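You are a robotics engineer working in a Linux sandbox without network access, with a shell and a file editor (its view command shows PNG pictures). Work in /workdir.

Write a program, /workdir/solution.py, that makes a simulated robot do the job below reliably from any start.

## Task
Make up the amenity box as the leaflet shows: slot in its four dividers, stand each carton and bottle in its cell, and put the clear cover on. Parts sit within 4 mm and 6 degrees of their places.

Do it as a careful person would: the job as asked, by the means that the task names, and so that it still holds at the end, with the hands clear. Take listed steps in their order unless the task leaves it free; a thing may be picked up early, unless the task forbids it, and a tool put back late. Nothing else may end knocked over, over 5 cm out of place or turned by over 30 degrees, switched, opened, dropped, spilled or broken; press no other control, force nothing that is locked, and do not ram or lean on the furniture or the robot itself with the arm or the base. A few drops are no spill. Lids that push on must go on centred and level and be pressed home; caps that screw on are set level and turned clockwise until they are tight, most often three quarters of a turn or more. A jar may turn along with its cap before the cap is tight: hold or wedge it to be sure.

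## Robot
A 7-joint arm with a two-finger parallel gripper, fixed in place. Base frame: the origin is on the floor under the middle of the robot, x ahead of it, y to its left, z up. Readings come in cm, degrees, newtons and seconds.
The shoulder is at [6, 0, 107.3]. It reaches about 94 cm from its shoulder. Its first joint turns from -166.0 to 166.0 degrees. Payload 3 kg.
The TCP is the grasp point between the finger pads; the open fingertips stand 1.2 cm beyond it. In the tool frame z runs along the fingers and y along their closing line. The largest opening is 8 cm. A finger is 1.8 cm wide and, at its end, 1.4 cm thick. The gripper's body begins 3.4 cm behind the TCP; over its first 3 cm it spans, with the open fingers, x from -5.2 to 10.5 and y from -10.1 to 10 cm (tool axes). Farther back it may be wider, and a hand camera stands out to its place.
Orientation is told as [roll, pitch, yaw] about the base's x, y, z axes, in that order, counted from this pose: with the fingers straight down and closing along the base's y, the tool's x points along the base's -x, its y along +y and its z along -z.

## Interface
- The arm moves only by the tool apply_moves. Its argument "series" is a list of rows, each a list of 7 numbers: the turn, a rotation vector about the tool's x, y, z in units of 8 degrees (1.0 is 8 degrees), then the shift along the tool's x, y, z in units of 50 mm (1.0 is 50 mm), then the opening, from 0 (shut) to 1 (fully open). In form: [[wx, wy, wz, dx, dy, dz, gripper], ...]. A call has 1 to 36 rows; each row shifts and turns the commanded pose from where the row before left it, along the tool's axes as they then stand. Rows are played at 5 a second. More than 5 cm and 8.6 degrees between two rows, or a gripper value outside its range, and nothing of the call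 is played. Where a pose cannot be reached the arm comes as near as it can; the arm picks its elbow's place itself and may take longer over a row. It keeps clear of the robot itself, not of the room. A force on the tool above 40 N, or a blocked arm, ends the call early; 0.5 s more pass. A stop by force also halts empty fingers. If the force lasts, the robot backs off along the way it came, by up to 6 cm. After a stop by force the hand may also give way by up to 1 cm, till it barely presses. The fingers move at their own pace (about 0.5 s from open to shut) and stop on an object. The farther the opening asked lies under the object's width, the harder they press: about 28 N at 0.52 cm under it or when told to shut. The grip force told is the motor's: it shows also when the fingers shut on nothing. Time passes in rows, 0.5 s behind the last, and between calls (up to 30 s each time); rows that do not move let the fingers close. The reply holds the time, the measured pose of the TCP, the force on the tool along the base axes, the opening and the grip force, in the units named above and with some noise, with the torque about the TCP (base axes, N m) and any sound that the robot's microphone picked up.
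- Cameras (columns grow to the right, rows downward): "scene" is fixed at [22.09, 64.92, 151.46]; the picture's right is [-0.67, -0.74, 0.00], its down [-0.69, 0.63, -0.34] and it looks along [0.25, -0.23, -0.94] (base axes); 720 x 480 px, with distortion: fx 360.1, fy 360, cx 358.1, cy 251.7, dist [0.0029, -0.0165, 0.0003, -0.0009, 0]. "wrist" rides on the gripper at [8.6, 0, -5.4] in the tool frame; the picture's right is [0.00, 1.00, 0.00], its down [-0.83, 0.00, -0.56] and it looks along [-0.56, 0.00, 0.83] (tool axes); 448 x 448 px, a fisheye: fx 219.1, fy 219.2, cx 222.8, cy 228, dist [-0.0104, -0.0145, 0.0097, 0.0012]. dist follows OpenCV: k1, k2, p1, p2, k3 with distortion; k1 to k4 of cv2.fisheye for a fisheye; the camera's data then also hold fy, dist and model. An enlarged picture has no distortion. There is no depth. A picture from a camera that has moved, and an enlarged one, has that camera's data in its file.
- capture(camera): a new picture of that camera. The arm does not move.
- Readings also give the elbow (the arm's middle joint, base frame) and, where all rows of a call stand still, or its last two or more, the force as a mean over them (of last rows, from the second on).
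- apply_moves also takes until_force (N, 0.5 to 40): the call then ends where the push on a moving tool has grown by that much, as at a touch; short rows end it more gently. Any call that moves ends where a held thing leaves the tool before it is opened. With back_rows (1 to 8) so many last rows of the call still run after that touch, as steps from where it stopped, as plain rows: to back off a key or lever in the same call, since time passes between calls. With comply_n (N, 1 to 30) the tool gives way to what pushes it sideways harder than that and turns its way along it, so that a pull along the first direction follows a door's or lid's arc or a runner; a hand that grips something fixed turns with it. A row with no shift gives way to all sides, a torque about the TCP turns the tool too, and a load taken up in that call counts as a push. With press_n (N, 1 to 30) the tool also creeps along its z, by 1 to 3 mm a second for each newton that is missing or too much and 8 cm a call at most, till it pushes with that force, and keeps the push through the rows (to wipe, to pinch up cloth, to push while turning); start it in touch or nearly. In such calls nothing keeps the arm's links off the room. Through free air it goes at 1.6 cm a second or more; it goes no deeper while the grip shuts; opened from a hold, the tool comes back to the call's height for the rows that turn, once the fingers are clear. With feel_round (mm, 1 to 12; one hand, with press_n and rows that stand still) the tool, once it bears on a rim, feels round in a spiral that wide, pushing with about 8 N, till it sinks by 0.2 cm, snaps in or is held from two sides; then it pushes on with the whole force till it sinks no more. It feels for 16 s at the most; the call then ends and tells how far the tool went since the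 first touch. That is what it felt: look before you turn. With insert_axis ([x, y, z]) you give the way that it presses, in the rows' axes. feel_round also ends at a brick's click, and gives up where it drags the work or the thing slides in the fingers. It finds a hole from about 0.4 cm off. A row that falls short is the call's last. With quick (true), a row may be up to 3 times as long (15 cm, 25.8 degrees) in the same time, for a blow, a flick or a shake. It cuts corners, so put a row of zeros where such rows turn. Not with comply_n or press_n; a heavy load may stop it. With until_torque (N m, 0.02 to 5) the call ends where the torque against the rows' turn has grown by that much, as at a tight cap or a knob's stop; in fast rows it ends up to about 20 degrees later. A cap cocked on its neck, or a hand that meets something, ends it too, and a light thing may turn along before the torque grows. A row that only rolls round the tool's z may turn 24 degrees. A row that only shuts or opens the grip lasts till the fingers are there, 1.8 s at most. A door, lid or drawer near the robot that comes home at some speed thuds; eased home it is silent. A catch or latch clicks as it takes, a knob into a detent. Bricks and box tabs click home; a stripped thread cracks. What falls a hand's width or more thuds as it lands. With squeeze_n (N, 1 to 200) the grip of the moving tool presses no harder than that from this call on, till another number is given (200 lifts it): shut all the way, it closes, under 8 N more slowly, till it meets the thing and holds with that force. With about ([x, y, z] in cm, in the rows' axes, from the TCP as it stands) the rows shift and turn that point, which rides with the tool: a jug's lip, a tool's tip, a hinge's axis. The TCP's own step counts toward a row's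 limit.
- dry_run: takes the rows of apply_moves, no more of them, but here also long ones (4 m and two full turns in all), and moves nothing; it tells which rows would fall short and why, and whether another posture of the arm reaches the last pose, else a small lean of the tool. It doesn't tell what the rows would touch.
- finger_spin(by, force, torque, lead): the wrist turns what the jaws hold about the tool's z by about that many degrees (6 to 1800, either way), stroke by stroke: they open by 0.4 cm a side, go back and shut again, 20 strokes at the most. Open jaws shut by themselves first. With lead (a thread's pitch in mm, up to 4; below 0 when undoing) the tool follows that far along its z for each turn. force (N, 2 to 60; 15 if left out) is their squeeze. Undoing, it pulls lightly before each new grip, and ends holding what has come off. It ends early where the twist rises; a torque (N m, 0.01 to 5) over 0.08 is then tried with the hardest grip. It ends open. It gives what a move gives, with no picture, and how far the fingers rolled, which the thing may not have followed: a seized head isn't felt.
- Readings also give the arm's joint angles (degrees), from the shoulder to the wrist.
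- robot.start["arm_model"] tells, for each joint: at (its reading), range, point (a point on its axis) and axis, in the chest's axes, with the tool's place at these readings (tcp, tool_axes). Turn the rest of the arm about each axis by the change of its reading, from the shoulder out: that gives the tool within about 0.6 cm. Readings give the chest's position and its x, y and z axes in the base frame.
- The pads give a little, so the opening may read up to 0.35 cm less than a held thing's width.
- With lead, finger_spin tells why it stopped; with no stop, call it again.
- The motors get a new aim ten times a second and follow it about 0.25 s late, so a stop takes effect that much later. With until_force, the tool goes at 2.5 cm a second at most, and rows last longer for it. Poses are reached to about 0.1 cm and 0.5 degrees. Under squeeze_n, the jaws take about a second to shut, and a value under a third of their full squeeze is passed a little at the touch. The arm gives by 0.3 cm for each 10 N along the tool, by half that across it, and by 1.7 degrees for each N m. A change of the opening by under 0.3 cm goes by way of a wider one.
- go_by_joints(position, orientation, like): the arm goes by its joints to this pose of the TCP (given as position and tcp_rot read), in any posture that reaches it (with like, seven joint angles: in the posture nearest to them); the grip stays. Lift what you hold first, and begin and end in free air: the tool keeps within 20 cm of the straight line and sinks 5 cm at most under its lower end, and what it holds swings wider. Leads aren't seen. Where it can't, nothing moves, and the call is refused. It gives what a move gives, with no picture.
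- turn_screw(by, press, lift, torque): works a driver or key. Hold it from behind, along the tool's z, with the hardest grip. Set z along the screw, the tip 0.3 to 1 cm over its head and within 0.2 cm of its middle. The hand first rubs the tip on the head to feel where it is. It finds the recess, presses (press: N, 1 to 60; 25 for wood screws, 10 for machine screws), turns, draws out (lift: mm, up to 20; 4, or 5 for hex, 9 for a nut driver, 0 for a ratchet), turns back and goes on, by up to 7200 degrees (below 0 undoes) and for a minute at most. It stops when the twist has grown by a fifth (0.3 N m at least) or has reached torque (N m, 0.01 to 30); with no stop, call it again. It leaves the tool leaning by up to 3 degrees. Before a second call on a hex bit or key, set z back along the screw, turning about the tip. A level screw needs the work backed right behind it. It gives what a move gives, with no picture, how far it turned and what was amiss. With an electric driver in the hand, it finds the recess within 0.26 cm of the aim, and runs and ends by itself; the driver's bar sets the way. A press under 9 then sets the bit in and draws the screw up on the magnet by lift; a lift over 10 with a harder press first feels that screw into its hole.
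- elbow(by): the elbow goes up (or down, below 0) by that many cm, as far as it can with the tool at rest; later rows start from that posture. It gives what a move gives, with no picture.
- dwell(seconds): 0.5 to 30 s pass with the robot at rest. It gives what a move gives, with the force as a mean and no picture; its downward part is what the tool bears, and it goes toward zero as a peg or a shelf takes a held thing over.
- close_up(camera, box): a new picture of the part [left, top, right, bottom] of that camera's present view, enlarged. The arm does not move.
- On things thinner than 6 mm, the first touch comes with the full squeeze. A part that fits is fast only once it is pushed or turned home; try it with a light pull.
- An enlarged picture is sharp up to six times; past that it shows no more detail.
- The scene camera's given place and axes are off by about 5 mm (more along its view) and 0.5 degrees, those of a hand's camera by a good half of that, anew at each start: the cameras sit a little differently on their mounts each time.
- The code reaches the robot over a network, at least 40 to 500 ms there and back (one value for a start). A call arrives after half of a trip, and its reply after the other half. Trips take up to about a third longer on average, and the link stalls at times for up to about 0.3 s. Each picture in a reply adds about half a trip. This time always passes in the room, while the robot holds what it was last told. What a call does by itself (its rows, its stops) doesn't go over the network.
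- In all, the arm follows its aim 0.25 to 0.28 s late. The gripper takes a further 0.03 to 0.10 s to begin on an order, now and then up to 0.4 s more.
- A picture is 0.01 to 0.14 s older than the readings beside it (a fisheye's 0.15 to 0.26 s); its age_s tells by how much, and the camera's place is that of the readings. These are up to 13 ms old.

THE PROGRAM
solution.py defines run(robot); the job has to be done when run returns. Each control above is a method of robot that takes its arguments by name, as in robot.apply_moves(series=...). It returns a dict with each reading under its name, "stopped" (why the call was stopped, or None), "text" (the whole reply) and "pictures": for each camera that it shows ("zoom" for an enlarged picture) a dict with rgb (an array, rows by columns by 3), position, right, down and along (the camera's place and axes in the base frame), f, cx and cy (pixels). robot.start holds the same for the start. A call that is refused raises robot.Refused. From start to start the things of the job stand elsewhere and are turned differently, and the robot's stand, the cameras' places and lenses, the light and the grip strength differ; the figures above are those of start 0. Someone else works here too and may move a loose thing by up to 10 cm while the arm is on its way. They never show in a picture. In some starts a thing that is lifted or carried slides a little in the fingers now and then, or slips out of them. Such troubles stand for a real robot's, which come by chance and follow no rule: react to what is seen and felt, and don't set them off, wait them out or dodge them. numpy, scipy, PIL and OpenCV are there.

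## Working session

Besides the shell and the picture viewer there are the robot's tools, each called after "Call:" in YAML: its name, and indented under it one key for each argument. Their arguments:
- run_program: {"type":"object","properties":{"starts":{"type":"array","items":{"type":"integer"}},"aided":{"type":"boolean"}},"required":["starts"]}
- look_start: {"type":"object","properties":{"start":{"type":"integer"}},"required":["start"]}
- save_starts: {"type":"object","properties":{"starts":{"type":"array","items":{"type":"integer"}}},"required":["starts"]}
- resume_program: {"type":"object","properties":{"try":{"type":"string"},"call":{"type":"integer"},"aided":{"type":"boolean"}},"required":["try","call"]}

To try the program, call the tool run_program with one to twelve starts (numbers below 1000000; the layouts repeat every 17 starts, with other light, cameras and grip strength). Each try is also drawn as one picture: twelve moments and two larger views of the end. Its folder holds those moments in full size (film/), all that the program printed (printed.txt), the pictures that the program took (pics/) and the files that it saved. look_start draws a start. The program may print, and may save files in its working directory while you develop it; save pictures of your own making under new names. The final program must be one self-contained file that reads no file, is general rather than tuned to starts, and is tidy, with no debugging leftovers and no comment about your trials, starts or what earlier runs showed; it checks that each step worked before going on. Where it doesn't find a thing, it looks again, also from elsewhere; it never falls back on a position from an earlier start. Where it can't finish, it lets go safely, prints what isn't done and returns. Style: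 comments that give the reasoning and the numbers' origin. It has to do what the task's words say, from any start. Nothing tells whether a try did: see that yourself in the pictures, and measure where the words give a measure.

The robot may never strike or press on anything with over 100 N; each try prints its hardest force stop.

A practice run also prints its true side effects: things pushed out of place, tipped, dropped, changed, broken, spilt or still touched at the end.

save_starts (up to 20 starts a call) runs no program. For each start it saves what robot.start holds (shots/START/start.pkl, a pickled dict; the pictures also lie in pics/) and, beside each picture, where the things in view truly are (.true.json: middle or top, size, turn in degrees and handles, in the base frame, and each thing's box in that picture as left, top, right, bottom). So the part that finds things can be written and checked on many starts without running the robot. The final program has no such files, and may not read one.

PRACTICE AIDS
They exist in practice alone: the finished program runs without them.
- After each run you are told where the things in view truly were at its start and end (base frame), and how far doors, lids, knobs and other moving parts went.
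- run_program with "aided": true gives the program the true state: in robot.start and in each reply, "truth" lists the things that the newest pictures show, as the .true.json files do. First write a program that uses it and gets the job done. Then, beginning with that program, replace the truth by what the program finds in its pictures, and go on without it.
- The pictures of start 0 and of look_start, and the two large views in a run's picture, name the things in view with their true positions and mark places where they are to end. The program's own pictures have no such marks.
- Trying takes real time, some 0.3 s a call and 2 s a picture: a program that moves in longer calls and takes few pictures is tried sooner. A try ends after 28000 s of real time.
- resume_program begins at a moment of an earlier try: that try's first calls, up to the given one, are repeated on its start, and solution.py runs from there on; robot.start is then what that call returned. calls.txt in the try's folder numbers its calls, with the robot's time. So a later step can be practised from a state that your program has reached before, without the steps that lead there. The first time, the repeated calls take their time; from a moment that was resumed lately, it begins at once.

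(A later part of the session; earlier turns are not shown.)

```bash
cd /workdir && cat src/30_view.py src/35_search.py
```

```text
# ----------------------------------------------------------------------------------------------
# Pictures, and the fit of a shape's edges to them.
# ----------------------------------------------------------------------------------------------


# Colours as log(red/green) and log(blue/green), which shadows leave alone, less those of the dresser's top,
# with the radius that holds nine tenths of their pixels. Read off the parts under a dozen lights.
COLOURS = dict(wood=(0.0, 0.0, 0.11), blue=(-0.66, 0.48, 0.26), green=(-0.66, -0.05, 0.22), pink=(0.0, 0.25, 0.12),
               orange=(0.02, -0.36, 0.11), tan=(-0.03, -0.23, 0.12), yellow=(-0.22, -0.21, 0.12),
               brass=(-0.19, -0.46, 0.12), white=(-0.37, 0.14, 0.1), grey=(-0.31, 0.04, 0.14), misty=(-0.27, 0.11, 0.11))


class Mount:
    """How a camera truly sits, relative to the place and axes that it reports, and its colour cast."""

    def __init__(self):
        self.fix = np.eye(4)
        self.wood = np.array([0.43, -0.26])  # the dresser's colour in a camera without a cast

    def balance(self, views):
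        """Follows the dresser's colour, the commonest one near the usual, to where it lies in these views."""
        tints = np.concatenate([v.tint[::4, ::4].reshape(-1, 2) for v in views])
        for width in (0.08, 0.06, 0.05, 0.04, 0.04):
            weights = np.exp(-0.5 * ((tints - self.wood) ** 2).sum(1) / width ** 2) + 1e-12
            self.wood = weights @ tints / weights.sum()


class View:
    def __init__(self, picture, mount, hand=None, opening=None):
        """hand, opening: the tool's pose and the jaws' width, for a picture from the wrist."""
        self.rgb, self.mount, self.hand, self.opening = picture["rgb"], mount, hand, opening
        axes = np.array([picture["right"], picture["down"], picture["along"]]).T
        self.told = pose(picture["position"], Rotation.from_matrix(axes).as_matrix())
        self.focal = np.array([picture["f"], picture.get("fy", picture["f"])], float)
        self.centre = np.array([picture["cx"], picture["cy"]], float)
        self.model = picture.get("model")
        self.dist = np.asarray(picture.get("dist", ()), float)
        self.size = np.array(self.rgb.shape[1::-1])
        self.smooth = cv2.GaussianBlur(self.rgb.astype(np.float32) + 12, (0, 0), 0.7)  # 12 tames dark grain in ratios
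        self.tint = np.log(self.smooth[..., ::2] / self.smooth[..., 1:2])

    @property
    def pose(self):
        return self.told @ self.mount.fix

    def pixels(self, points):
        """Pixels of points given in the camera's frame."""
        xy, z = points[..., :2], points[..., 2:]
        if self.model == "fisheye":
            r = np.maximum(np.linalg.norm(xy, axis=-1, keepdims=True), 1e-9)
            a = np.minimum(np.arctan2(r, z), 1.5)
            xy = xy / r * a * np.polyval(np.r_[self.dist[::-1], 1], a * a)
        else:
            xy = xy / np.maximum(z, 1e-3)
            if self.model:
                k1, k2, p1, p2, k3 = self.dist
                r2 = np.minimum((xy ** 2).sum(-1, keepdims=True), 3.0)  # the polynomial folds back farther out
                xy = (xy * (1 + r2 * (k1 + r2 * (k2 + r2 * k3))) + r2 * [p2, p1]
                      + 2 * xy * (xy @ [p2, p1])[..., None])
        return xy * self.focal + self.centre

    def project(self, points):
        return self.pixels(apply(inverse(self.pose), points))

    def inside(self, pixels, border=2):
        ok = ((pixels >= border) & (pixels <= self.size - 1 - border)).all(-1)
        if self.model == "fisheye":  # the lens's picture is a disc that just fits the frame
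            ok &= np.linalg.norm(pixels - self.size / 2, axis=-1) < self.size[0] / 2 - border
        return ok

    def sample(self, image, pixels):
        flat = pixels.reshape(-1, 2).astype(np.float32)
        # remap takes no more than 32766 rows or columns
        grid = np.resize(flat, (-(-len(flat) // 512), 512, 2))
        out = cv2.remap(image, grid, None, cv2.INTER_LINEAR, borderMode=cv2.BORDER_REPLICATE)
        return out.reshape((-1,) + image.shape[2:])[:len(flat)].reshape(pixels.shape[:-1] + image.shape[2:])

    def likeness(self, colours, pixels):
        """From 0 to 1, how like one of the colours each pixel is."""
        tint = self.sample(self.tint, pixels) - self.mount.wood
        return np.max([1 / (1 + (((tint - COLOURS[c][:2]) ** 2).sum(-1) / COLOURS[c][2] ** 2) ** 2) for c in colours], 0)

    def free(self):
        """A mask of the pixels that the hand leaves free, for when there are too many points to trace."""
        mask = np.ones(self.rgb.shape[:2], np.float32)
        if self.hand is not None:
            for low, high in hand_shape(round(self.opening, 1)).blocks:
                cuts = np.linspace(low[1], high[1], 9)  # in slices, as the fisheye bends long edges
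                for ends in zip(cuts, cuts[1:]):
                    outline = self.project(apply(self.hand, spread((low[0], high[0]), ends, (max(low[2], -5), high[2]))))
                    cv2.fillConvexPoly(mask, cv2.convexHull(np.clip(outline, -9000, 9000).astype(np.int32)), 0)
        return mask

    def shows(self, points, others=(), margin=0.1):
        """Which points are in the picture, and behind neither the hand nor the other (shape, pose) pairs."""
        eye = self.pose[:3, 3]
        ok = self.inside(self.project(points))
        solids = list(others)
        if self.hand is not None:
            solids.append((hand_shape(round(self.opening, 1)), self.hand))
        for shape, T in solids:
            back = inverse(T)
            ok[ok] = ~shape.hides(apply(back, eye), apply(back, points[ok]), margin)
        return ok


class Track:
    """The edges found in one view within reach (cm) of where a shape at pose T would show its own."""

    STEPS = 4  # candidate edges kept for each piece

    def __init__(self, view, shape, T, reach, others=()):
        self.view = view
        to_camera = inverse(view.pose) @ T
        point, tangent, half = shape.edges(inverse(to_camera)[:3, 3])
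        shown = view.shows(apply(T, point), others, 0.1 + reach / 4)
        ends = [view.pixels(apply(to_camera, point + s * half[:, None] * tangent)) for s in (-1, 1)]
        length = np.linalg.norm(ends[1] - ends[0], axis=1)
        shown &= length > 1.0
        self.point, self.axis, self.count = point[shown], np.abs(tangent[shown]).argmax(1), int(shown.sum())
        if not self.count:
            return
        along = (ends[1] - ends[0])[shown]
        self.normal = unit(along[:, ::-1] * [1, -1])
        seen = apply(to_camera, self.point)
        middle = view.pixels(seen)
        self.base = (middle * self.normal).sum(1)
        self.scale = view.focal[0] / np.maximum(np.linalg.norm(seen, axis=1) if view.model else seen[:, 2], 1)
        # Profiles across each piece, averaged along it against the grain.
        self.span = int(np.clip(reach * np.median(self.scale), 3, 70)) + 2
        across = np.arange(-self.span, self.span + 1)
        grid = (middle[:, None, None] + across[:, None, None] * self.normal[:, None, None]
                + np.linspace(-0.4, 0.4, 5)[:, None] * along[:, None, None])
        profile = view.sample(view.smooth, grid).mean(2)
        slope = np.gradient(profile, axis=1)
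        strength = np.linalg.norm(slope, axis=2) * view.inside(grid[:, :, 2])
        left, mid, right = strength[:, :-2], strength[:, 1:-1], strength[:, 2:]
        # An edge is placed by its slope, but weighed by the slope's ratio to the brightness, which shadows leave alone.
        contrast = np.linalg.norm(slope / profile, axis=2)[:, 1:-1]
        peak = np.where((mid > left) & (mid >= right) & (left * right > 0), contrast, 0)
        offset = across[1:-1] + 0.5 * (left - right) / np.minimum(left - 2 * mid + right, -1e-9)
        # 0.03 a pixel is about the weakest true edge (a wall's top against its side); grain stays under 0.01.
        self.ridge = peak ** 2 / (peak ** 2 + 0.03 ** 2)
        best = np.argsort(-peak, axis=1)[:, :self.STEPS]
        self.found = self.base[:, None] + np.take_along_axis(offset, best, 1)
        self.weight = np.take_along_axis(self.ridge * np.sqrt(peak / (peak.max(1, keepdims=True) + 1e-9)), best, 1)

    def across(self, to_camera):
        return (self.view.pixels(apply(to_camera, self.point)) * self.normal).sum(-1)

    def misses(self, across, blur):
        """How far (pixels) each piece is from the edges within about blur (cm), how sure that is, and
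        the spread that its miss is judged by."""
        sigma = np.hypot(blur * self.scale, 0.6)
        miss = self.found - across[:, None]
        like = self.weight * np.exp(-0.5 * (miss / sigma[:, None]) ** 2)
        total = like.sum(1)
        return (like * miss).sum(1) / (total + 1e-9), total / (total + 0.15), sigma

    def votes(self, moves, blur):
        """The summed strength of the edges that the pieces fall on, for many sets of moves (pixels) at once."""
        width = max(1.0, blur * np.median(self.scale))
        ridge = ndimage.grey_dilation(self.ridge, size=(1, 2 * int(width / 2) + 1))
        ridge = np.pad(ndimage.gaussian_filter1d(ridge, width / 2, axis=1), ((0, 0), (1, 1)))
        place = np.clip((moves + (self.span + 0.5)).astype(int), 0, ridge.shape[1] - 1)
        return ridge[np.arange(self.count), place].sum(1)


def linearise(tracks, placer, size):
    """Where the tracks' pieces show under the parameters x, as a function, and its slopes at zero;
    placer(x) gives each track's shape-to-camera pose."""
    def predict(x):
        return [t.across(T) for t, T in zip(tracks, placer(x))]

    at = np.concatenate(predict(np.zeros(size)))
    return predict, np.stack([(np.concatenate(predict(1e-4 * e)) - at) / 1e-4 for e in np.eye(size)], 1)


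def adjust(tracks, placer, prior, blurs, mean=0.0):
    """Gauss-Newton for the parameters under which the tracks' edges fit; they are expected within prior
    of mean. The edges are matched ever more narrowly, by blurs (cm). Returns the parameters and, for
    each piece, how surely it found an edge."""
    prior, x = np.maximum(prior, 1e-6), np.zeros(len(prior))
    predict, slopes = linearise(tracks, placer, len(x))
    for blur in np.repeat(blurs, 3):
        miss, sure, sigma = map(np.concatenate, zip(*[t.misses(a, blur) for t, a in zip(tracks, predict(x))]))
        weighted = slopes * (sure / sigma ** 2)[:, None]
        x += np.linalg.solve(weighted.T @ slopes + np.diag(prior ** -2), weighted.T @ miss + (mean - x) / prior ** 2)
    return x, sure


def fit(views, shape, T, spans, others=(), pivot=None):
    """The pose near T at which the shape's edges lie on those in the views, and the share of them that do.
    spans: how far it may be shifted (cm) along and turned (degrees) about the axes of pivot, a frame
    that is the shape's own if left out."""
    pivot = T if pivot is None else pivot
    held = inverse(pivot) @ T
    corners = apply(held, shape.corners)
    spans = np.r_[spans[:3], np.radians(spans[3:])]
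    sways = spans * np.r_[1, 1, 1, [np.linalg.norm(np.cross(e, corners), axis=1).max() for e in (X, Y, Z)]]
    reach, at, share = max(0.3, np.linalg.norm(sways)), pivot, 0.0
    # A grid of poses first, since a shape's many parallel edges would trap a descent; then two descents.
    for reach, blurs in ((reach, None), (max(0.35, reach / 4), (0.1, 0.05)), (0.2, (0.04, 0.02))):
        tracks = [t for t in (Track(v, shape, at @ held, reach, others) for v in views) if t.count]
        if sum(t.count for t in tracks) < 8:
            return T, 0.0
        cameras = [inverse(t.view.pose) @ at for t in tracks]

        def placer(x):
            return [camera @ twist(x) @ held for camera in cameras]

        if blurs:
            x, sure = adjust(tracks, placer, spans / 2, blurs, untwist(inverse(at) @ pivot))
            # The few pieces across a long thing say as much about its place as the many along it.
            axes = np.concatenate([t.axis for t in tracks])
            share = float(np.average(sure, weights=np.bincount(axes)[axes] ** -0.5))
        else:
            step = 0.08
            while np.prod(2 * (sways // step) + 1) > 6000:
                step *= 1.15
            grid = spread(*[np.arange(-n, n + 1) * span / max(n, 1) for n, span in zip(sways // step, spans)])
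            slopes = np.split(linearise(tracks, placer, 6)[1], np.cumsum([t.count for t in tracks]))
            x = grid[np.argmax(sum(t.votes(grid @ s.T, step) for t, s in zip(tracks, slopes)))]
        at = at @ twist(x)
    return at @ held, share


def refit(views, shape, T, narrow, wide, others=(), pivot=None):
    """As fit, for a shape that has most likely stayed put: the wide search has to fit clearly better to be believed."""
    near, far = (fit(views, shape, T, spans, others, pivot) for spans in (narrow, wide))
    return far if far[1] > near[1] + 0.05 else near
# ----------------------------------------------------------------------------------------------
# Things, and the search for them by colour.
# ----------------------------------------------------------------------------------------------


class Thing:
    def __init__(self, name, shape, colours, spots=(), body=None, period=180, place=None, upright=np.eye(4)):
        """body: points that show one of its colours from wherever they are seen, by default a grid through
        its bulk; spots: more such (colours, points); period: the turn about z after which it looks the same;
        place: where it belongs, in the box's frame; upright: how it stands on level ground."""
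        if body is None:
            inset = np.minimum(0.3, shape.size / 2.5)
            body = spread(*map(np.linspace, shape.low + inset, shape.high - inset, (7, 2, 2)))
        self.name, self.shape, self.colours, self.period = name, shape, colours, period
        self.marks = [(colours, body), *spots]
        self.place, self.upright = place, upright
        self.pose = None  # in the base frame, once found
        self.holder = None  # the rack or the box, if it stands in one

    def rim(self, rest):
        """Points on the ground 1 cm round the thing, as it lies at rest."""
        corners = apply(rest, self.shape.corners)
        foot = corners[corners[:, 2] < corners[:, 2].min() + 3]
        (x0, y0, _), (x1, y1, _) = foot.min(0) - 1, foot.max(0) + 1
        return np.r_[spread(np.linspace(x0, x1, 6), (y0, y1), [0]), spread((x0, x1), np.linspace(y0, y1, 5)[1:-1], [0])]

    def looks(self, views, T, others=()):
        """From 0 to 1, how well its colours show if it is at T."""
        shares = []
        for colours, points in self.marks:
            points = apply(T, points)
            seen = np.concatenate([v.likeness(colours, v.project(points))[v.shows(points, others)] for v in views])
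            shares.append(seen.sum() / (len(seen) + 1))
        return float(np.mean(shares))


def circle(radius, z):
    return np.array([turn(Z, a)[:3, 0] * radius + z * Z for a in range(0, 360, 45)])


def fixtures():
    """The leaflet, the box and the rack."""
    lean = turn(X, -LEAFLET_LEAN)
    apron = apply(inverse(lean), np.r_[spread(np.linspace(-20, 20, 9), [-0.8], [0]), spread((-21.8, 21.8), (0.3, 1.5), [0])])
    margin = np.r_[spread(np.linspace(-20.3, 20.3, 9), [0], (0.7, 2.5)), spread((-20.3, 20.3), [0], (5, 8))]
    tray = np.r_[spread(np.linspace(-11, 11, 7), (-5.2, 0, 5.2), [BASE]), spread((-9.8, 0, 9.8), (-4.2, 4.2), [RIM - 0.2])]
    base = spread(np.linspace(-9.6, 9.6, 7), (-4.6, -1.8, 1.8, 4.6), [RACK_FLOOR])
    return (Thing("leaflet", LEAFLET, ("white",), [(("wood",), apron)], margin, period=360, upright=lean),
            Thing("box", BOX, ("tan",), body=tray),
            Thing("rack", FULL_RACK, ("yellow",), body=base, period=360))


def parts():
    """What goes into the box, in the leaflet's order, each centred in the slot or cell that the leaflet draws it in."""
    def cell(left, right, front, back):
        return shift((left + right) / 2, (front + back) / 2, FLOOR)

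    def bottle(name, left, right):
        spots = [(("white",), circle(0.7, 5.8)), (("yellow",), circle(1.2, 4.1))]
        return Thing(name, BOTTLE, ("white", "yellow"), spots, np.r_[circle(1, 0.5), circle(1, 3)], 0, cell(left, right, *row))

    half, (first, second) = SHEET / 2, SHORT_XS
    row = (-INNER_Y, GROOVED_Y - half)
    return [
        Thing("plain long divider", PLAIN, ("white", "grey"), place=shift(0, PLAIN_Y, FLOOR)),
        Thing("grooved long divider", GROOVED, ("grey",), period=360, place=shift(0, GROOVED_Y, FLOOR)),
        Thing("left short divider", SHORT, ("grey",), place=cell(first, first, *row) @ turn(Z, 90)),
        Thing("right short divider", SHORT, ("grey",), place=cell(second, second, *row) @ turn(Z, 90)),
        Thing("blue dental kit", DENTAL, ("blue",), place=cell(0, 0, PLAIN_Y + half, INNER_Y)),
        Thing("green dental kit", DENTAL, ("green",), place=cell(0, 0, GROOVED_Y + half, PLAIN_Y - half)),
        Thing("shower cap", SHOWER_CAP, ("pink",), place=cell(-INNER_X, first - half, *row)),
        Thing("sewing kit", SEWING_KIT, ("orange",), place=cell(first + half, second - half, *row)),
        bottle("left bottle", second + half, PARTITION_X - 0.15),
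        bottle("right bottle", PARTITION_X + 0.15, INNER_X),
        Thing("cover", COVER, ("misty",), [(("brass",), circle(0.6, 8.7))],
              spread(np.linspace(-10, 10, 7), (-4.4, 4.4), (0.4, 6.4)), place=shift(z=BASE)),
    ]


class Plan:
    """A map of the ground round a centre, on which the views are laid at any height."""

    CELL = 0.4

    def __init__(self, views, centre, radius):
        self.views, self.radius, self.centre = views, radius, np.asarray(centre, float)
        steps = np.arange(-radius - 24, radius + 24, self.CELL)  # 24: half the leaflet, the widest thing
        self.points = spread(steps, steps, [0]).reshape(len(steps), len(steps), 3) + self.centre
        self.pixels, self.layers = {}, {}

    def layer(self, colours, height):
        """For each cell, how well the views agree that one of the colours is that high over it."""
        level = round(height / self.CELL)
        if level not in self.pixels:
            self.pixels[level] = []
            for view in self.views:
                seen = apply(inverse(view.pose), self.points + level * self.CELL * Z).astype(np.float32)
                ok = seen[..., 2] > 0.4 * np.linalg.norm(seen, axis=2)
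                pixels = view.pixels(seen[ok]).astype(np.float32)
                free = view.inside(pixels) & (view.sample(view.free, pixels) > 0.5)
                ok[ok] = free
                self.pixels[level].append((ok, pixels[free]))
        if (colours, level) not in self.layers:
            total, count = np.zeros((2, *self.points.shape[:2]), np.float32)
            for view, (ok, pixels) in zip(self.views, self.pixels[level]):
                if len(pixels):
                    total[ok] += view.likeness(colours, pixels)
                    count += ok
            self.layers[colours, level] = total / (count + 0.2)
        return self.layers[colours, level]

    def candidates(self, thing, rest):
        """Yields (score, pose), best first, for the thing lying as in rest, shifted and turned on the ground:
        its colours should fill its bulk, and not the ground round it."""
        groups = [(colours, apply(rest, points), 1 / len(thing.marks)) for colours, points in thing.marks]
        first = self.layer(thing.colours, groups[0][1][:, 2].min())
        near = np.linalg.norm(self.points - self.centre, axis=2) < self.radius
        seeds = np.argwhere(near & (ndimage.maximum_filter(first, 7) > 0.4))
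        groups.append((thing.colours, thing.rim(rest), -0.5))
        period = thing.period if rest[2, 2] > 0.99 else 360
        yaws = np.arange(0, max(period, 1), np.clip(90 / thing.shape.size.max(), 3, 12))
        scores = np.zeros((len(yaws), len(seeds)), np.float32)
        cells = seeds @ [len(first), 1]
        for row, yaw in zip(scores, yaws):
            for colours, points, weight in groups:
                offsets = np.rint(apply(turn(Z, yaw), points)[:, :2] / self.CELL).astype(int) @ [len(first), 1]
                for offset, height in zip(offsets, points[:, 2]):
                    row += weight / len(points) * self.layer(colours, height).take(cells + offset, mode="clip")
        scores, yaws = scores.max(0), yaws[scores.argmax(0)]
        while scores.size and scores.max() > 0.15:
            i = scores.argmax()
            yield float(scores[i]), pose(self.points[tuple(seeds[i])]) @ turn(Z, yaws[i]) @ rest
            scores[np.linalg.norm(seeds - seeds[i], axis=1) * self.CELL < 2.0] = 0
```

```bash
cd /workdir && cat src/40_arm.py src/50_bench.py
```

```text
# ----------------------------------------------------------------------------------------------
# The arm: reach, clearance and moves.
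# ----------------------------------------------------------------------------------------------

DOWN = np.diag([-1.0, 1.0, -1.0])  # the tool's axes at orientation [0, 0, 0]
FULL_OPENING = 8.0
# From the arm model: the wrist lies 20.7 behind the TCP and 8.8 off the tool's axis, and gets
# 71.9 from the shoulder; 0.9 of that is kept back, since a straight elbow steers badly.
WRIST_BACK, WRIST_ASIDE, MAX_STRETCH = 20.7, 8.8, 71.0
SPIN_RANGE = (-112.0, 202.0)  # the last joint's range less 7 degrees, as the hand's yaw against the arm's heading


class Trouble(Exception):
    """A step did not work out; the caller looks again and decides."""


def tool_pose(position, yaw, lean=(0, 0, 0)):
    """Fingers down and leaned by a rotation vector (degrees), then turned till the camera looks toward yaw."""
    return pose(position, turn(Z, yaw)[:3, :3] @ Rotation.from_rotvec(lean, degrees=True).as_matrix() @ DOWN)


def yaw_and_lean(T):
    """The inverse of tool_pose."""
    lean = unit(np.cross(-Z, T[:3, 2])) * angle(-Z, T[:3, 2])
    yaw = heading(Rotation.from_rotvec(-lean, degrees=True).apply(-T[:3, 0]))
    return yaw, turn(Z, -yaw)[:3, :3] @ lean


def solid_blocks(blocks, poses):
    """Middles, axes and half sizes of the blocks at each of the poses."""
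    poses = np.reshape(poses, (-1, 4, 4))
    middles = np.einsum("kij,nj->kni", poses[:, :3, :3], blocks.mean(1)) + poses[:, None, :3, 3]
    halves = (blocks[:, 1] - blocks[:, 0]) / 2
    return middles.reshape(-1, 3), np.repeat(poses[:, :3, :3], len(blocks), 0), np.tile(halves, (len(poses), 1))


class Obstacles:
    ENOUGH = 2.0  # wider gaps are not told apart

    def __init__(self, solids):
        """solids: (blocks, pose) pairs."""
        self.middles, self.axes, self.halves = map(np.concatenate, zip(*[solid_blocks(*s) for s in solids]))
        self.extents = np.einsum("nij,nj->ni", np.abs(self.axes), self.halves)

    def clearance(self, blocks, poses):
        """The least gap to the blocks at any of the poses, below zero where they overlap. It is the
        widest separation along the 15 axes that can part two blocks, so it never overstates."""
        middles, axes, halves = solid_blocks(blocks, poses)
        extents = np.einsum("nij,nj->ni", np.abs(axes), halves)
        i, j = np.nonzero((np.abs(middles[:, None] - self.middles) - extents[:, None] - self.extents).max(2) < self.ENOUGH)
        if not len(i):
            return self.ENOUGH
        a, b = axes[i].transpose(0, 2, 1), self.axes[j].transpose(0, 2, 1)
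        ways = np.concatenate([a, b, unit(np.cross(a[:, :, None], b[:, None]).reshape(-1, 9, 3) + 1e-7)], 1)
        apart = (np.abs(ways @ (middles[i] - self.middles[j])[..., None]) - np.abs(ways @ axes[i]) @ halves[i][..., None]
                 - np.abs(ways @ self.axes[j]) @ self.halves[j][..., None])
        return float(min(self.ENOUGH, apart.max(1).min()))


class Arm:
    def __init__(self, robot):
        self.robot = robot
        self.shoulder = np.array(robot.start["chest position"]) + robot.start["arm_model"]["point"][0]
        self.grip = float(np.clip(robot.start["gripper_width"] / FULL_OPENING, 0, 1))
        self.bias = np.eye(4)
        self.take(robot.start)

    def take(self, reply):
        self.reply = reply
        axes = Rotation.from_euler("xyz", reply["tcp_rot"], degrees=True).as_matrix() @ DOWN
        self.at = pose(reply["position"], axes) @ self.bias
        self.scatter = np.eye(4)
        self.opening = reply["gripper_width"]
        self.force = np.array(reply.get("mean force", reply["contact_force"]), float)
        return reply

    def correct(self, T):
        """The readings stray up to 1 mm from the pose that a picture tells, which is the one that the parts are seen from."""
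        self.bias, self.at = self.bias @ inverse(self.at) @ T, T

    # Where the hand can be.

    def polar(self, point):
        """Distance and heading from the shoulder's axis."""
        v = np.asarray(point)[:2] - self.shoulder[:2]
        return float(np.linalg.norm(v)), heading(v)

    def around(self, radius, bearing, z):
        return np.r_[self.shoulder[:2] + radius * turn(Z, bearing)[:2, 0], z]

    def stretch(self, T):
        """How far the wrist has to be from the shoulder, at the least."""
        x, y, z = apply(inverse(T), self.shoulder)
        return float(np.hypot(np.hypot(x, y) - WRIST_ASIDE, z + WRIST_BACK))

    def spin(self, T):
        middle = np.mean(SPIN_RANGE)
        return middle + wrap(yaw_and_lean(T)[0] - self.polar(T[:3, 3])[1] - middle)

    def reaches(self, T):
        return 25.0 < self.stretch(T) < MAX_STRETCH and SPIN_RANGE[0] < self.spin(T) < SPIN_RANGE[1]

    def swing(self, A, B):
        """Poses from A to B, with the hand spinning the way that its last joint allows. The line is straight,
        which keeps a load over the dresser, unless it is long enough to cut in toward the robot."""
        ends = np.array([[*T[:3, 3], *self.polar(T[:3, 3]), self.spin(T), *yaw_and_lean(T)[1]] for T in (A, B)])
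        change = ends[1] - ends[0]
        n = int(max(gap(A, B)[0] / 3.5, abs(change[4] + change[5]) / 7.5, np.linalg.norm(change[6:]) / 5)) + 1
        return [tool_pose((x, y, z) if abs(change[4]) < 75 else self.around(r, bearing, z), bearing + spin, lean)
                for x, y, z, r, bearing, spin, *lean in ends[0] + np.linspace(0, 1, n + 1)[1:, None] * change]

    # Moves.

    def rows(self, path, step, sweep=8.0):
        """Rows from the measured pose through the poses of path, by at most step cm and sweep degrees,
        each with the pose that it leads to."""
        rows, last = [], self.at @ self.scatter
        for goal in path:
            distance, degrees = gap(last, goal)
            n = max(1, int(np.ceil(max(distance / step, degrees / sweep))))
            stops = [between(last, goal, i / n) for i in range(n + 1)]
            for A, B in zip(stops, stops[1:]):
                v = untwist(inverse(A) @ B)
                rows.append(([*(np.degrees(v[3:]) / 8).tolist(), *(v[:3] / 5).tolist(), self.grip], B))
            last = goal
        return rows

    def still(self, n):
        return [[0.0] * 6 + [self.grip]] * n

    def play(self, rows, **options):
        return self.take(self.robot.apply_moves(series=rows, **options))

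    def follow(self, path, step=4.0, rest=0, **options):
        """Moves through the poses and rests for that many rows. False if a stop ended it; a row that
        merely falls short is no stop, so the arrival is checked too."""
        while len(path):
            rows = self.rows(path, step)
            now, later = rows[:32], rows[32:]
            if self.play([row for row, _ in now] + self.still(0 if later else rest), **options)["stopped"]:
                return False
            distance, degrees = gap(self.at, now[-1][1])
            if distance > 0.8 or degrees > 3:
                raise Trouble(f"the arm ended {distance:.1f} cm and {degrees:.0f} degrees from its aim")
            # Friction scatters each landing by about 0.5 mm; making up for all of that would double the next one's.
            limits = np.repeat([0.06, np.radians(0.2)], 3)
            self.scatter = twist(np.clip(0.6 * untwist(inverse(self.at) @ now[-1][1]), -limits, limits))
            path = [T for _, T in later]
        return True

    def set_opening(self, width, **options):
        self.grip = float(np.clip(width / FULL_OPENING, 0, 1))
        self.play(self.still(1), **options)
# ----------------------------------------------------------------------------------------------
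# What is known of the dresser and the things on it, how it is found out, and the way between them.
# ----------------------------------------------------------------------------------------------

DRESSER_HEIGHT = 80.0  # a first guess for the search; calibrate() measures it
# From here the whole depth of the dresser shows above the fingers, which pass over the 29 cm leaflet.
SURVEY_RADIUS, SURVEY_HEIGHT = 62.0, 36.0
CARRY_HEIGHT = 8.0  # 1 cm over the tallest part but the cover's knob, wherever it may have been moved to


def raised(T, by):
    return shift(z=by) @ T


def footing(T):
    """The level frame at T's origin, in which a thing on the ground slides and turns."""
    along = T[:3, 0] if abs(T[2, 0]) < 0.7 else T[:3, 1]
    return pose(T[:3, 3]) @ turn(Z, heading(along))


class Eye:
    """The wrist camera."""

    def __init__(self, robot, arm):
        self.robot, self.arm, self.mount = robot, arm, Mount()
        self.lens = View(robot.start["pictures"]["wrist"], self.mount)
        self.seat = inverse(arm.at) @ self.lens.told

    def view(self, picture):
        view = View(picture, self.mount, opening=self.arm.opening)
        view.hand = view.told @ inverse(self.seat)
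        self.arm.correct(view.hand)
        return view

    def wide(self):
        return self.view(self.robot.capture(camera="wrist")["pictures"]["wrist"])

    def close(self, points):
        """An enlarged picture round the points, as far as they lie inside the lens's disc."""
        pixels = self.lens.pixels(apply(inverse(self.arm.at @ self.seat @ self.mount.fix), points))
        low, high = np.clip([pixels.min(0) - 10, pixels.max(0) + 10], 30, self.lens.size - 30)
        grow = np.maximum(0, 50 - (high - low)) / 2
        box = [float(v) for v in (*(low - grow), *(high + grow))]
        return self.view(self.robot.close_up(camera="wrist", box=box)["pictures"]["zoom"])


class Bench:
    def __init__(self, robot):
        self.robot, self.arm = robot, Arm(robot)
        self.eye = Eye(robot, self.arm)
        self.leaflet, self.box, self.rack = fixtures()
        self.parts = parts()
        self.ground = DRESSER_HEIGHT
        self.top = None  # the dresser's top: its middle with y toward the wall, and its half length and depth
        self.load = None  # the part in the hand, and its pose in the tool's frame

    # What stands where.

    def standing(self, but=()):
        skip = [*but, *(self.load or ())[:1]]
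        return [t for t in (self.leaflet, self.box, self.rack, *self.parts) if t.pose is not None and t not in skip]

    def screens(self, *but):
        """What may hide a thing from the camera."""
        load = [(self.load[0].shape, self.arm.at @ self.load[1])] if self.load and self.load[0] not in but else []
        return [(t.shape, t.pose) for t in self.standing(but)] + load

    def obstacles(self, *but):
        solids = [(LEAFLET_BULK if t is self.leaflet else t.shape.hulls, t.pose) for t in self.standing(but)]
        if self.top is None:
            return Obstacles(solids + [(block(400, 400, (-9, 0))[None], shift(z=self.ground))])
        T, (length, depth) = self.top
        return Obstacles(solids + [(np.array([block(2 * length + 2, 2 * depth + 2, (-80, 0)),
                                              block(400, (depth, depth + 20), (-80, 150))]), T)])

    def move(self, thing, T):
        """Notes the thing's new pose; the parts that stand in it go along."""
        for part in self.parts:
            if part.holder is thing:
                part.pose = T @ inverse(thing.pose) @ part.pose
        thing.pose = T

    # The way.

    def route(self, goal):
        """Up, across and down to the goal: as low as is clear, and drawn in toward the robot where the leaflet is near."""
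        arm, obstacles = self.arm, self.obstacles()
        bodies = [(hand_blocks(max(arm.opening, arm.grip * FULL_OPENING)), np.eye(4))]
        if self.load:
            bodies.append((self.load[0].shape.hulls, self.load[1]))
        corners = np.concatenate([apply(T, spread(*b.T)) for blocks, T in bodies for b in blocks])
        hang = max(-(corners @ T[2, :3]).min() for T in (arm.at, goal))
        lowest = self.ground + CARRY_HEIGHT + hang
        for rise, pull in sorted(itertools.product((0, 2.5, 6, 12, 22), (0, 4, 9, 16)), key=sum):
            ends = [raised(T, max(0, lowest + rise - T[2, 3])) for T in (arm.at, goal)]
            inner = [shift(*(-pull * unit((T[:3, 3] - arm.shoulder)[:2]))) @ T for T in ends]
            across = arm.swing(*inner)
            if pull:
                across = arm.swing(ends[0], inner[0]) + across + arm.swing(inner[1], ends[1])
            if (all(map(arm.reaches, across[:-1]))
                    and all(obstacles.clearance(blocks, np.array(across) @ T) > 0.8 for blocks, T in bodies)):
                # Each corner comes twice: the arm lags, and would cut it without that pause.
                return [ends[0], ends[0], *across, ends[1], goal]
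        raise Trouble("there is no clear way for the hand")

    def go(self, goal):
        if not self.arm.follow(self.route(goal), rest=2):
            raise Trouble(f"the move was stopped: {self.arm.reply['stopped']}")

    # Finding things.

    def judge(self, thing, views, T, slide, swivel):
        """Fits the thing, sliding and swivelling on its ground from T. Returns how well edges and colours agree, and its pose."""
        screens = self.screens(thing)
        T, share = fit(views, thing.shape, T, (slide, slide, 0, 0, 0, swivel if thing.period else 0), screens, footing(T))
        return share * thing.looks(views, T, screens), T

    def find(self, thing, plan, views, rests=None):
        """The best (agreement, pose) among the plan's candidates that stand clear of the other things."""
        obstacles, found = self.obstacles(thing), [(0.0, None)]
        for rest in rests or [thing.upright]:
            clear = (T for _, T in itertools.islice(plan.candidates(thing, rest), 60)
                     if obstacles.clearance(thing.shape.hulls, T) > -0.8)
            for T in itertools.islice(clear, 3):
                for yaw in (0, 180) if thing.period == 360 else (0,):  # colours may not tell its ends apart
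                    middle = pose(apply(T, thing.shape.middle))
                    start = middle @ turn(Z, yaw) @ inverse(middle) @ T
                    found.append(self.judge(thing, views, start, 1.2, np.clip(60 / thing.shape.size[0], 3, 12)))
        return max(found, key=lambda f: f[0])

    def first_bearing(self):
        """Where the box or a long carton shows best in the first pictures."""
        views = [View(self.robot.start["pictures"]["scene"], Mount()), self.eye.wide()]
        plan = Plan(views, [*self.arm.shoulder[:2], self.ground], 90)
        marked = [self.box] + [p for p in self.parts if p.shape is DENTAL]
        found = [c for thing in marked for c in itertools.islice(plan.candidates(thing, thing.upright), 1)]
        return self.arm.polar((max(found, key=lambda c: c[0])[1] if found else self.arm.at)[:3, 3])[1]

    def overview(self, bearing, radius=SURVEY_RADIUS, spin=0.0):
        """A wide and an enlarged picture from high up."""
        self.go(tool_pose(self.arm.around(radius, bearing, self.ground + SURVEY_HEIGHT), bearing + spin))
        field = [self.arm.around(r, bearing + d, self.ground) for r in (54, 95) for d in (-17, 17)]
        return self.eye.wide(), self.eye.close(field)

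    def find_box(self):
        """Looks where the first pictures point, then farther and farther round. Returns the pictures."""
        first = self.first_bearing()
        for bearing in first + np.array([0, 30, -30, 65, -65, 100, -100, 140, -140]):
            if abs(bearing) < 150:
                wide, close = self.overview(bearing)
                self.eye.mount.balance([close])
                agreement, T = self.find(self.box, Plan([wide], self.arm.around(72, bearing, self.ground), 45), [close, wide])
                if agreement > 0.3:
                    self.box.pose = T
                    return
        raise Trouble("the box is nowhere to be seen")

    def outline_dresser(self, plan):
        """The smallest rectangle round the wood-coloured ground; the wall stands along its far side."""
        wood = ndimage.binary_opening(plan.layer(("wood",), 0) > 0.55, iterations=3)
        labels, _ = ndimage.label(ndimage.binary_dilation(wood, iterations=12))
        patch = wood & (labels == np.argmax(np.bincount(labels[wood])))
        middle, sides, yaw = cv2.minAreaRect(plan.points[patch][:, :2].astype(np.float32))
        T = shift(*middle, self.ground) @ turn(Z, yaw + 90 * (sides[0] < sides[1]))
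        if apply(inverse(T), self.arm.shoulder)[1] > 0:
            T = T @ turn(Z, 180)
        self.top = T, (max(sides) / 2, min(sides) / 2)

    def calibrate(self):
        """Measures how the camera sits on the hand, and the box's pose with the dresser's height. Spinning the
        hand tells the camera's sideways error from the box's, and leaning it does the same for the height."""
        arm, T, views = self.arm, self.box.pose, []
        radius, bearing = arm.polar(T[:3, 3])
        for spin, back, height, pitch in ((-85, 4, 16, 0), (0, 8, 13, -25), (0, 3, 16, 0), (85, 4, 16, 0), (180, 6, 16, 20)):
            for more in (0, 3, 6, 10):
                goal = tool_pose(arm.around(radius - back - more, bearing, self.ground + height), bearing + spin, pitch * Y)
                if arm.reaches(goal) and self.obstacles().clearance(hand_blocks(arm.opening), goal) > 1.2:
                    self.go(goal)
                    views.append(self.eye.close(apply(T, BOX.corners)))
                    break
        # Only the ribs and the partition tell the box's front from its back.
        ways = [[fit([v], BOX, T @ turn(Z, yaw), (1.3, 1.3, 0.8, 0, 0, 3)) for v in views] for yaw in (0, 180)]
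        fits = max(ways, key=lambda way: sum(share for _, share in way))
        if len(views) < 3 or np.mean([share for _, share in fits]) < 0.5:
            raise Trouble("the box does not show clearly")
        T = fits[0][0]

        def misses(x):
            seen = [inverse(v.pose @ twist(x[4:])) @ T @ twist([*x[:3], 0, 0, x[3]]) for v in views]
            return np.concatenate([(apply(S, BOX.corners) - apply(inverse(v.pose) @ F, BOX.corners)).ravel()
                                   for S, v, (F, _) in zip(seen, views, fits)] + [x[4:7] * 0.1, x[7:] * 10])

        x = least_squares(misses, np.zeros(10), loss="soft_l1", f_scale=0.1).x
        T, self.eye.mount.fix = T @ twist([*x[:3], 0, 0, x[3]]), self.eye.mount.fix @ twist(x[4:])
        for reach, blurs in ((0.4, (0.1, 0.05)), (0.2, (0.04, 0.02)), (0.2, (0.02,))):
            x, _ = adjust([Track(v, BOX, T, reach) for v in views],
                          lambda x: [inverse(v.pose @ twist(x[6:])) @ T @ twist(x[:6]) for v in views],
                          [1, 1, 1, 0, 0, 0.05, 0.5, 0.5, 0.5, 0.01, 0.01, 0.01], blurs)
            T, self.eye.mount.fix = T @ twist(x[:6]), self.eye.mount.fix @ twist(x[6:])
        self.box.pose, self.ground = T, T[2, 3]

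    def survey(self):
        """Finds everything. The parts lie within 40 degrees of the box, and each shows from two or three of the stops."""
        self.find_box()
        bearing = self.arm.polar(self.box.pose[:3, 3])[1]
        wides, closes = zip(*[self.overview(bearing + d) for d in (36, 18, 0, -18, -36)])
        self.eye.mount.balance(closes)
        plan = Plan(wides, self.box.pose[:3, 3], 55)
        self.outline_dresser(plan)
        self.leaflet.pose = self.find(self.leaflet, plan, closes)[1]
        self.box.pose = self.find(self.box, plan, closes)[1]
        self.calibrate()
        self.sort_out(Plan(wides, self.box.pose[:3, 3], 55), closes)

    def sort_out(self, plan, views):
        for thing in (self.leaflet, self.rack, *self.parts[:3:-1]):
            agreement, T = self.find(thing, plan, views)
            thing.pose = T if agreement > 0.2 else None
        self.rack.shape = RACK  # from here on the dividers are things of their own
        for divider, T in zip(self.parts, IN_RACK):
            divider.pose, divider.holder = self.rack.pose @ T, self.rack
```

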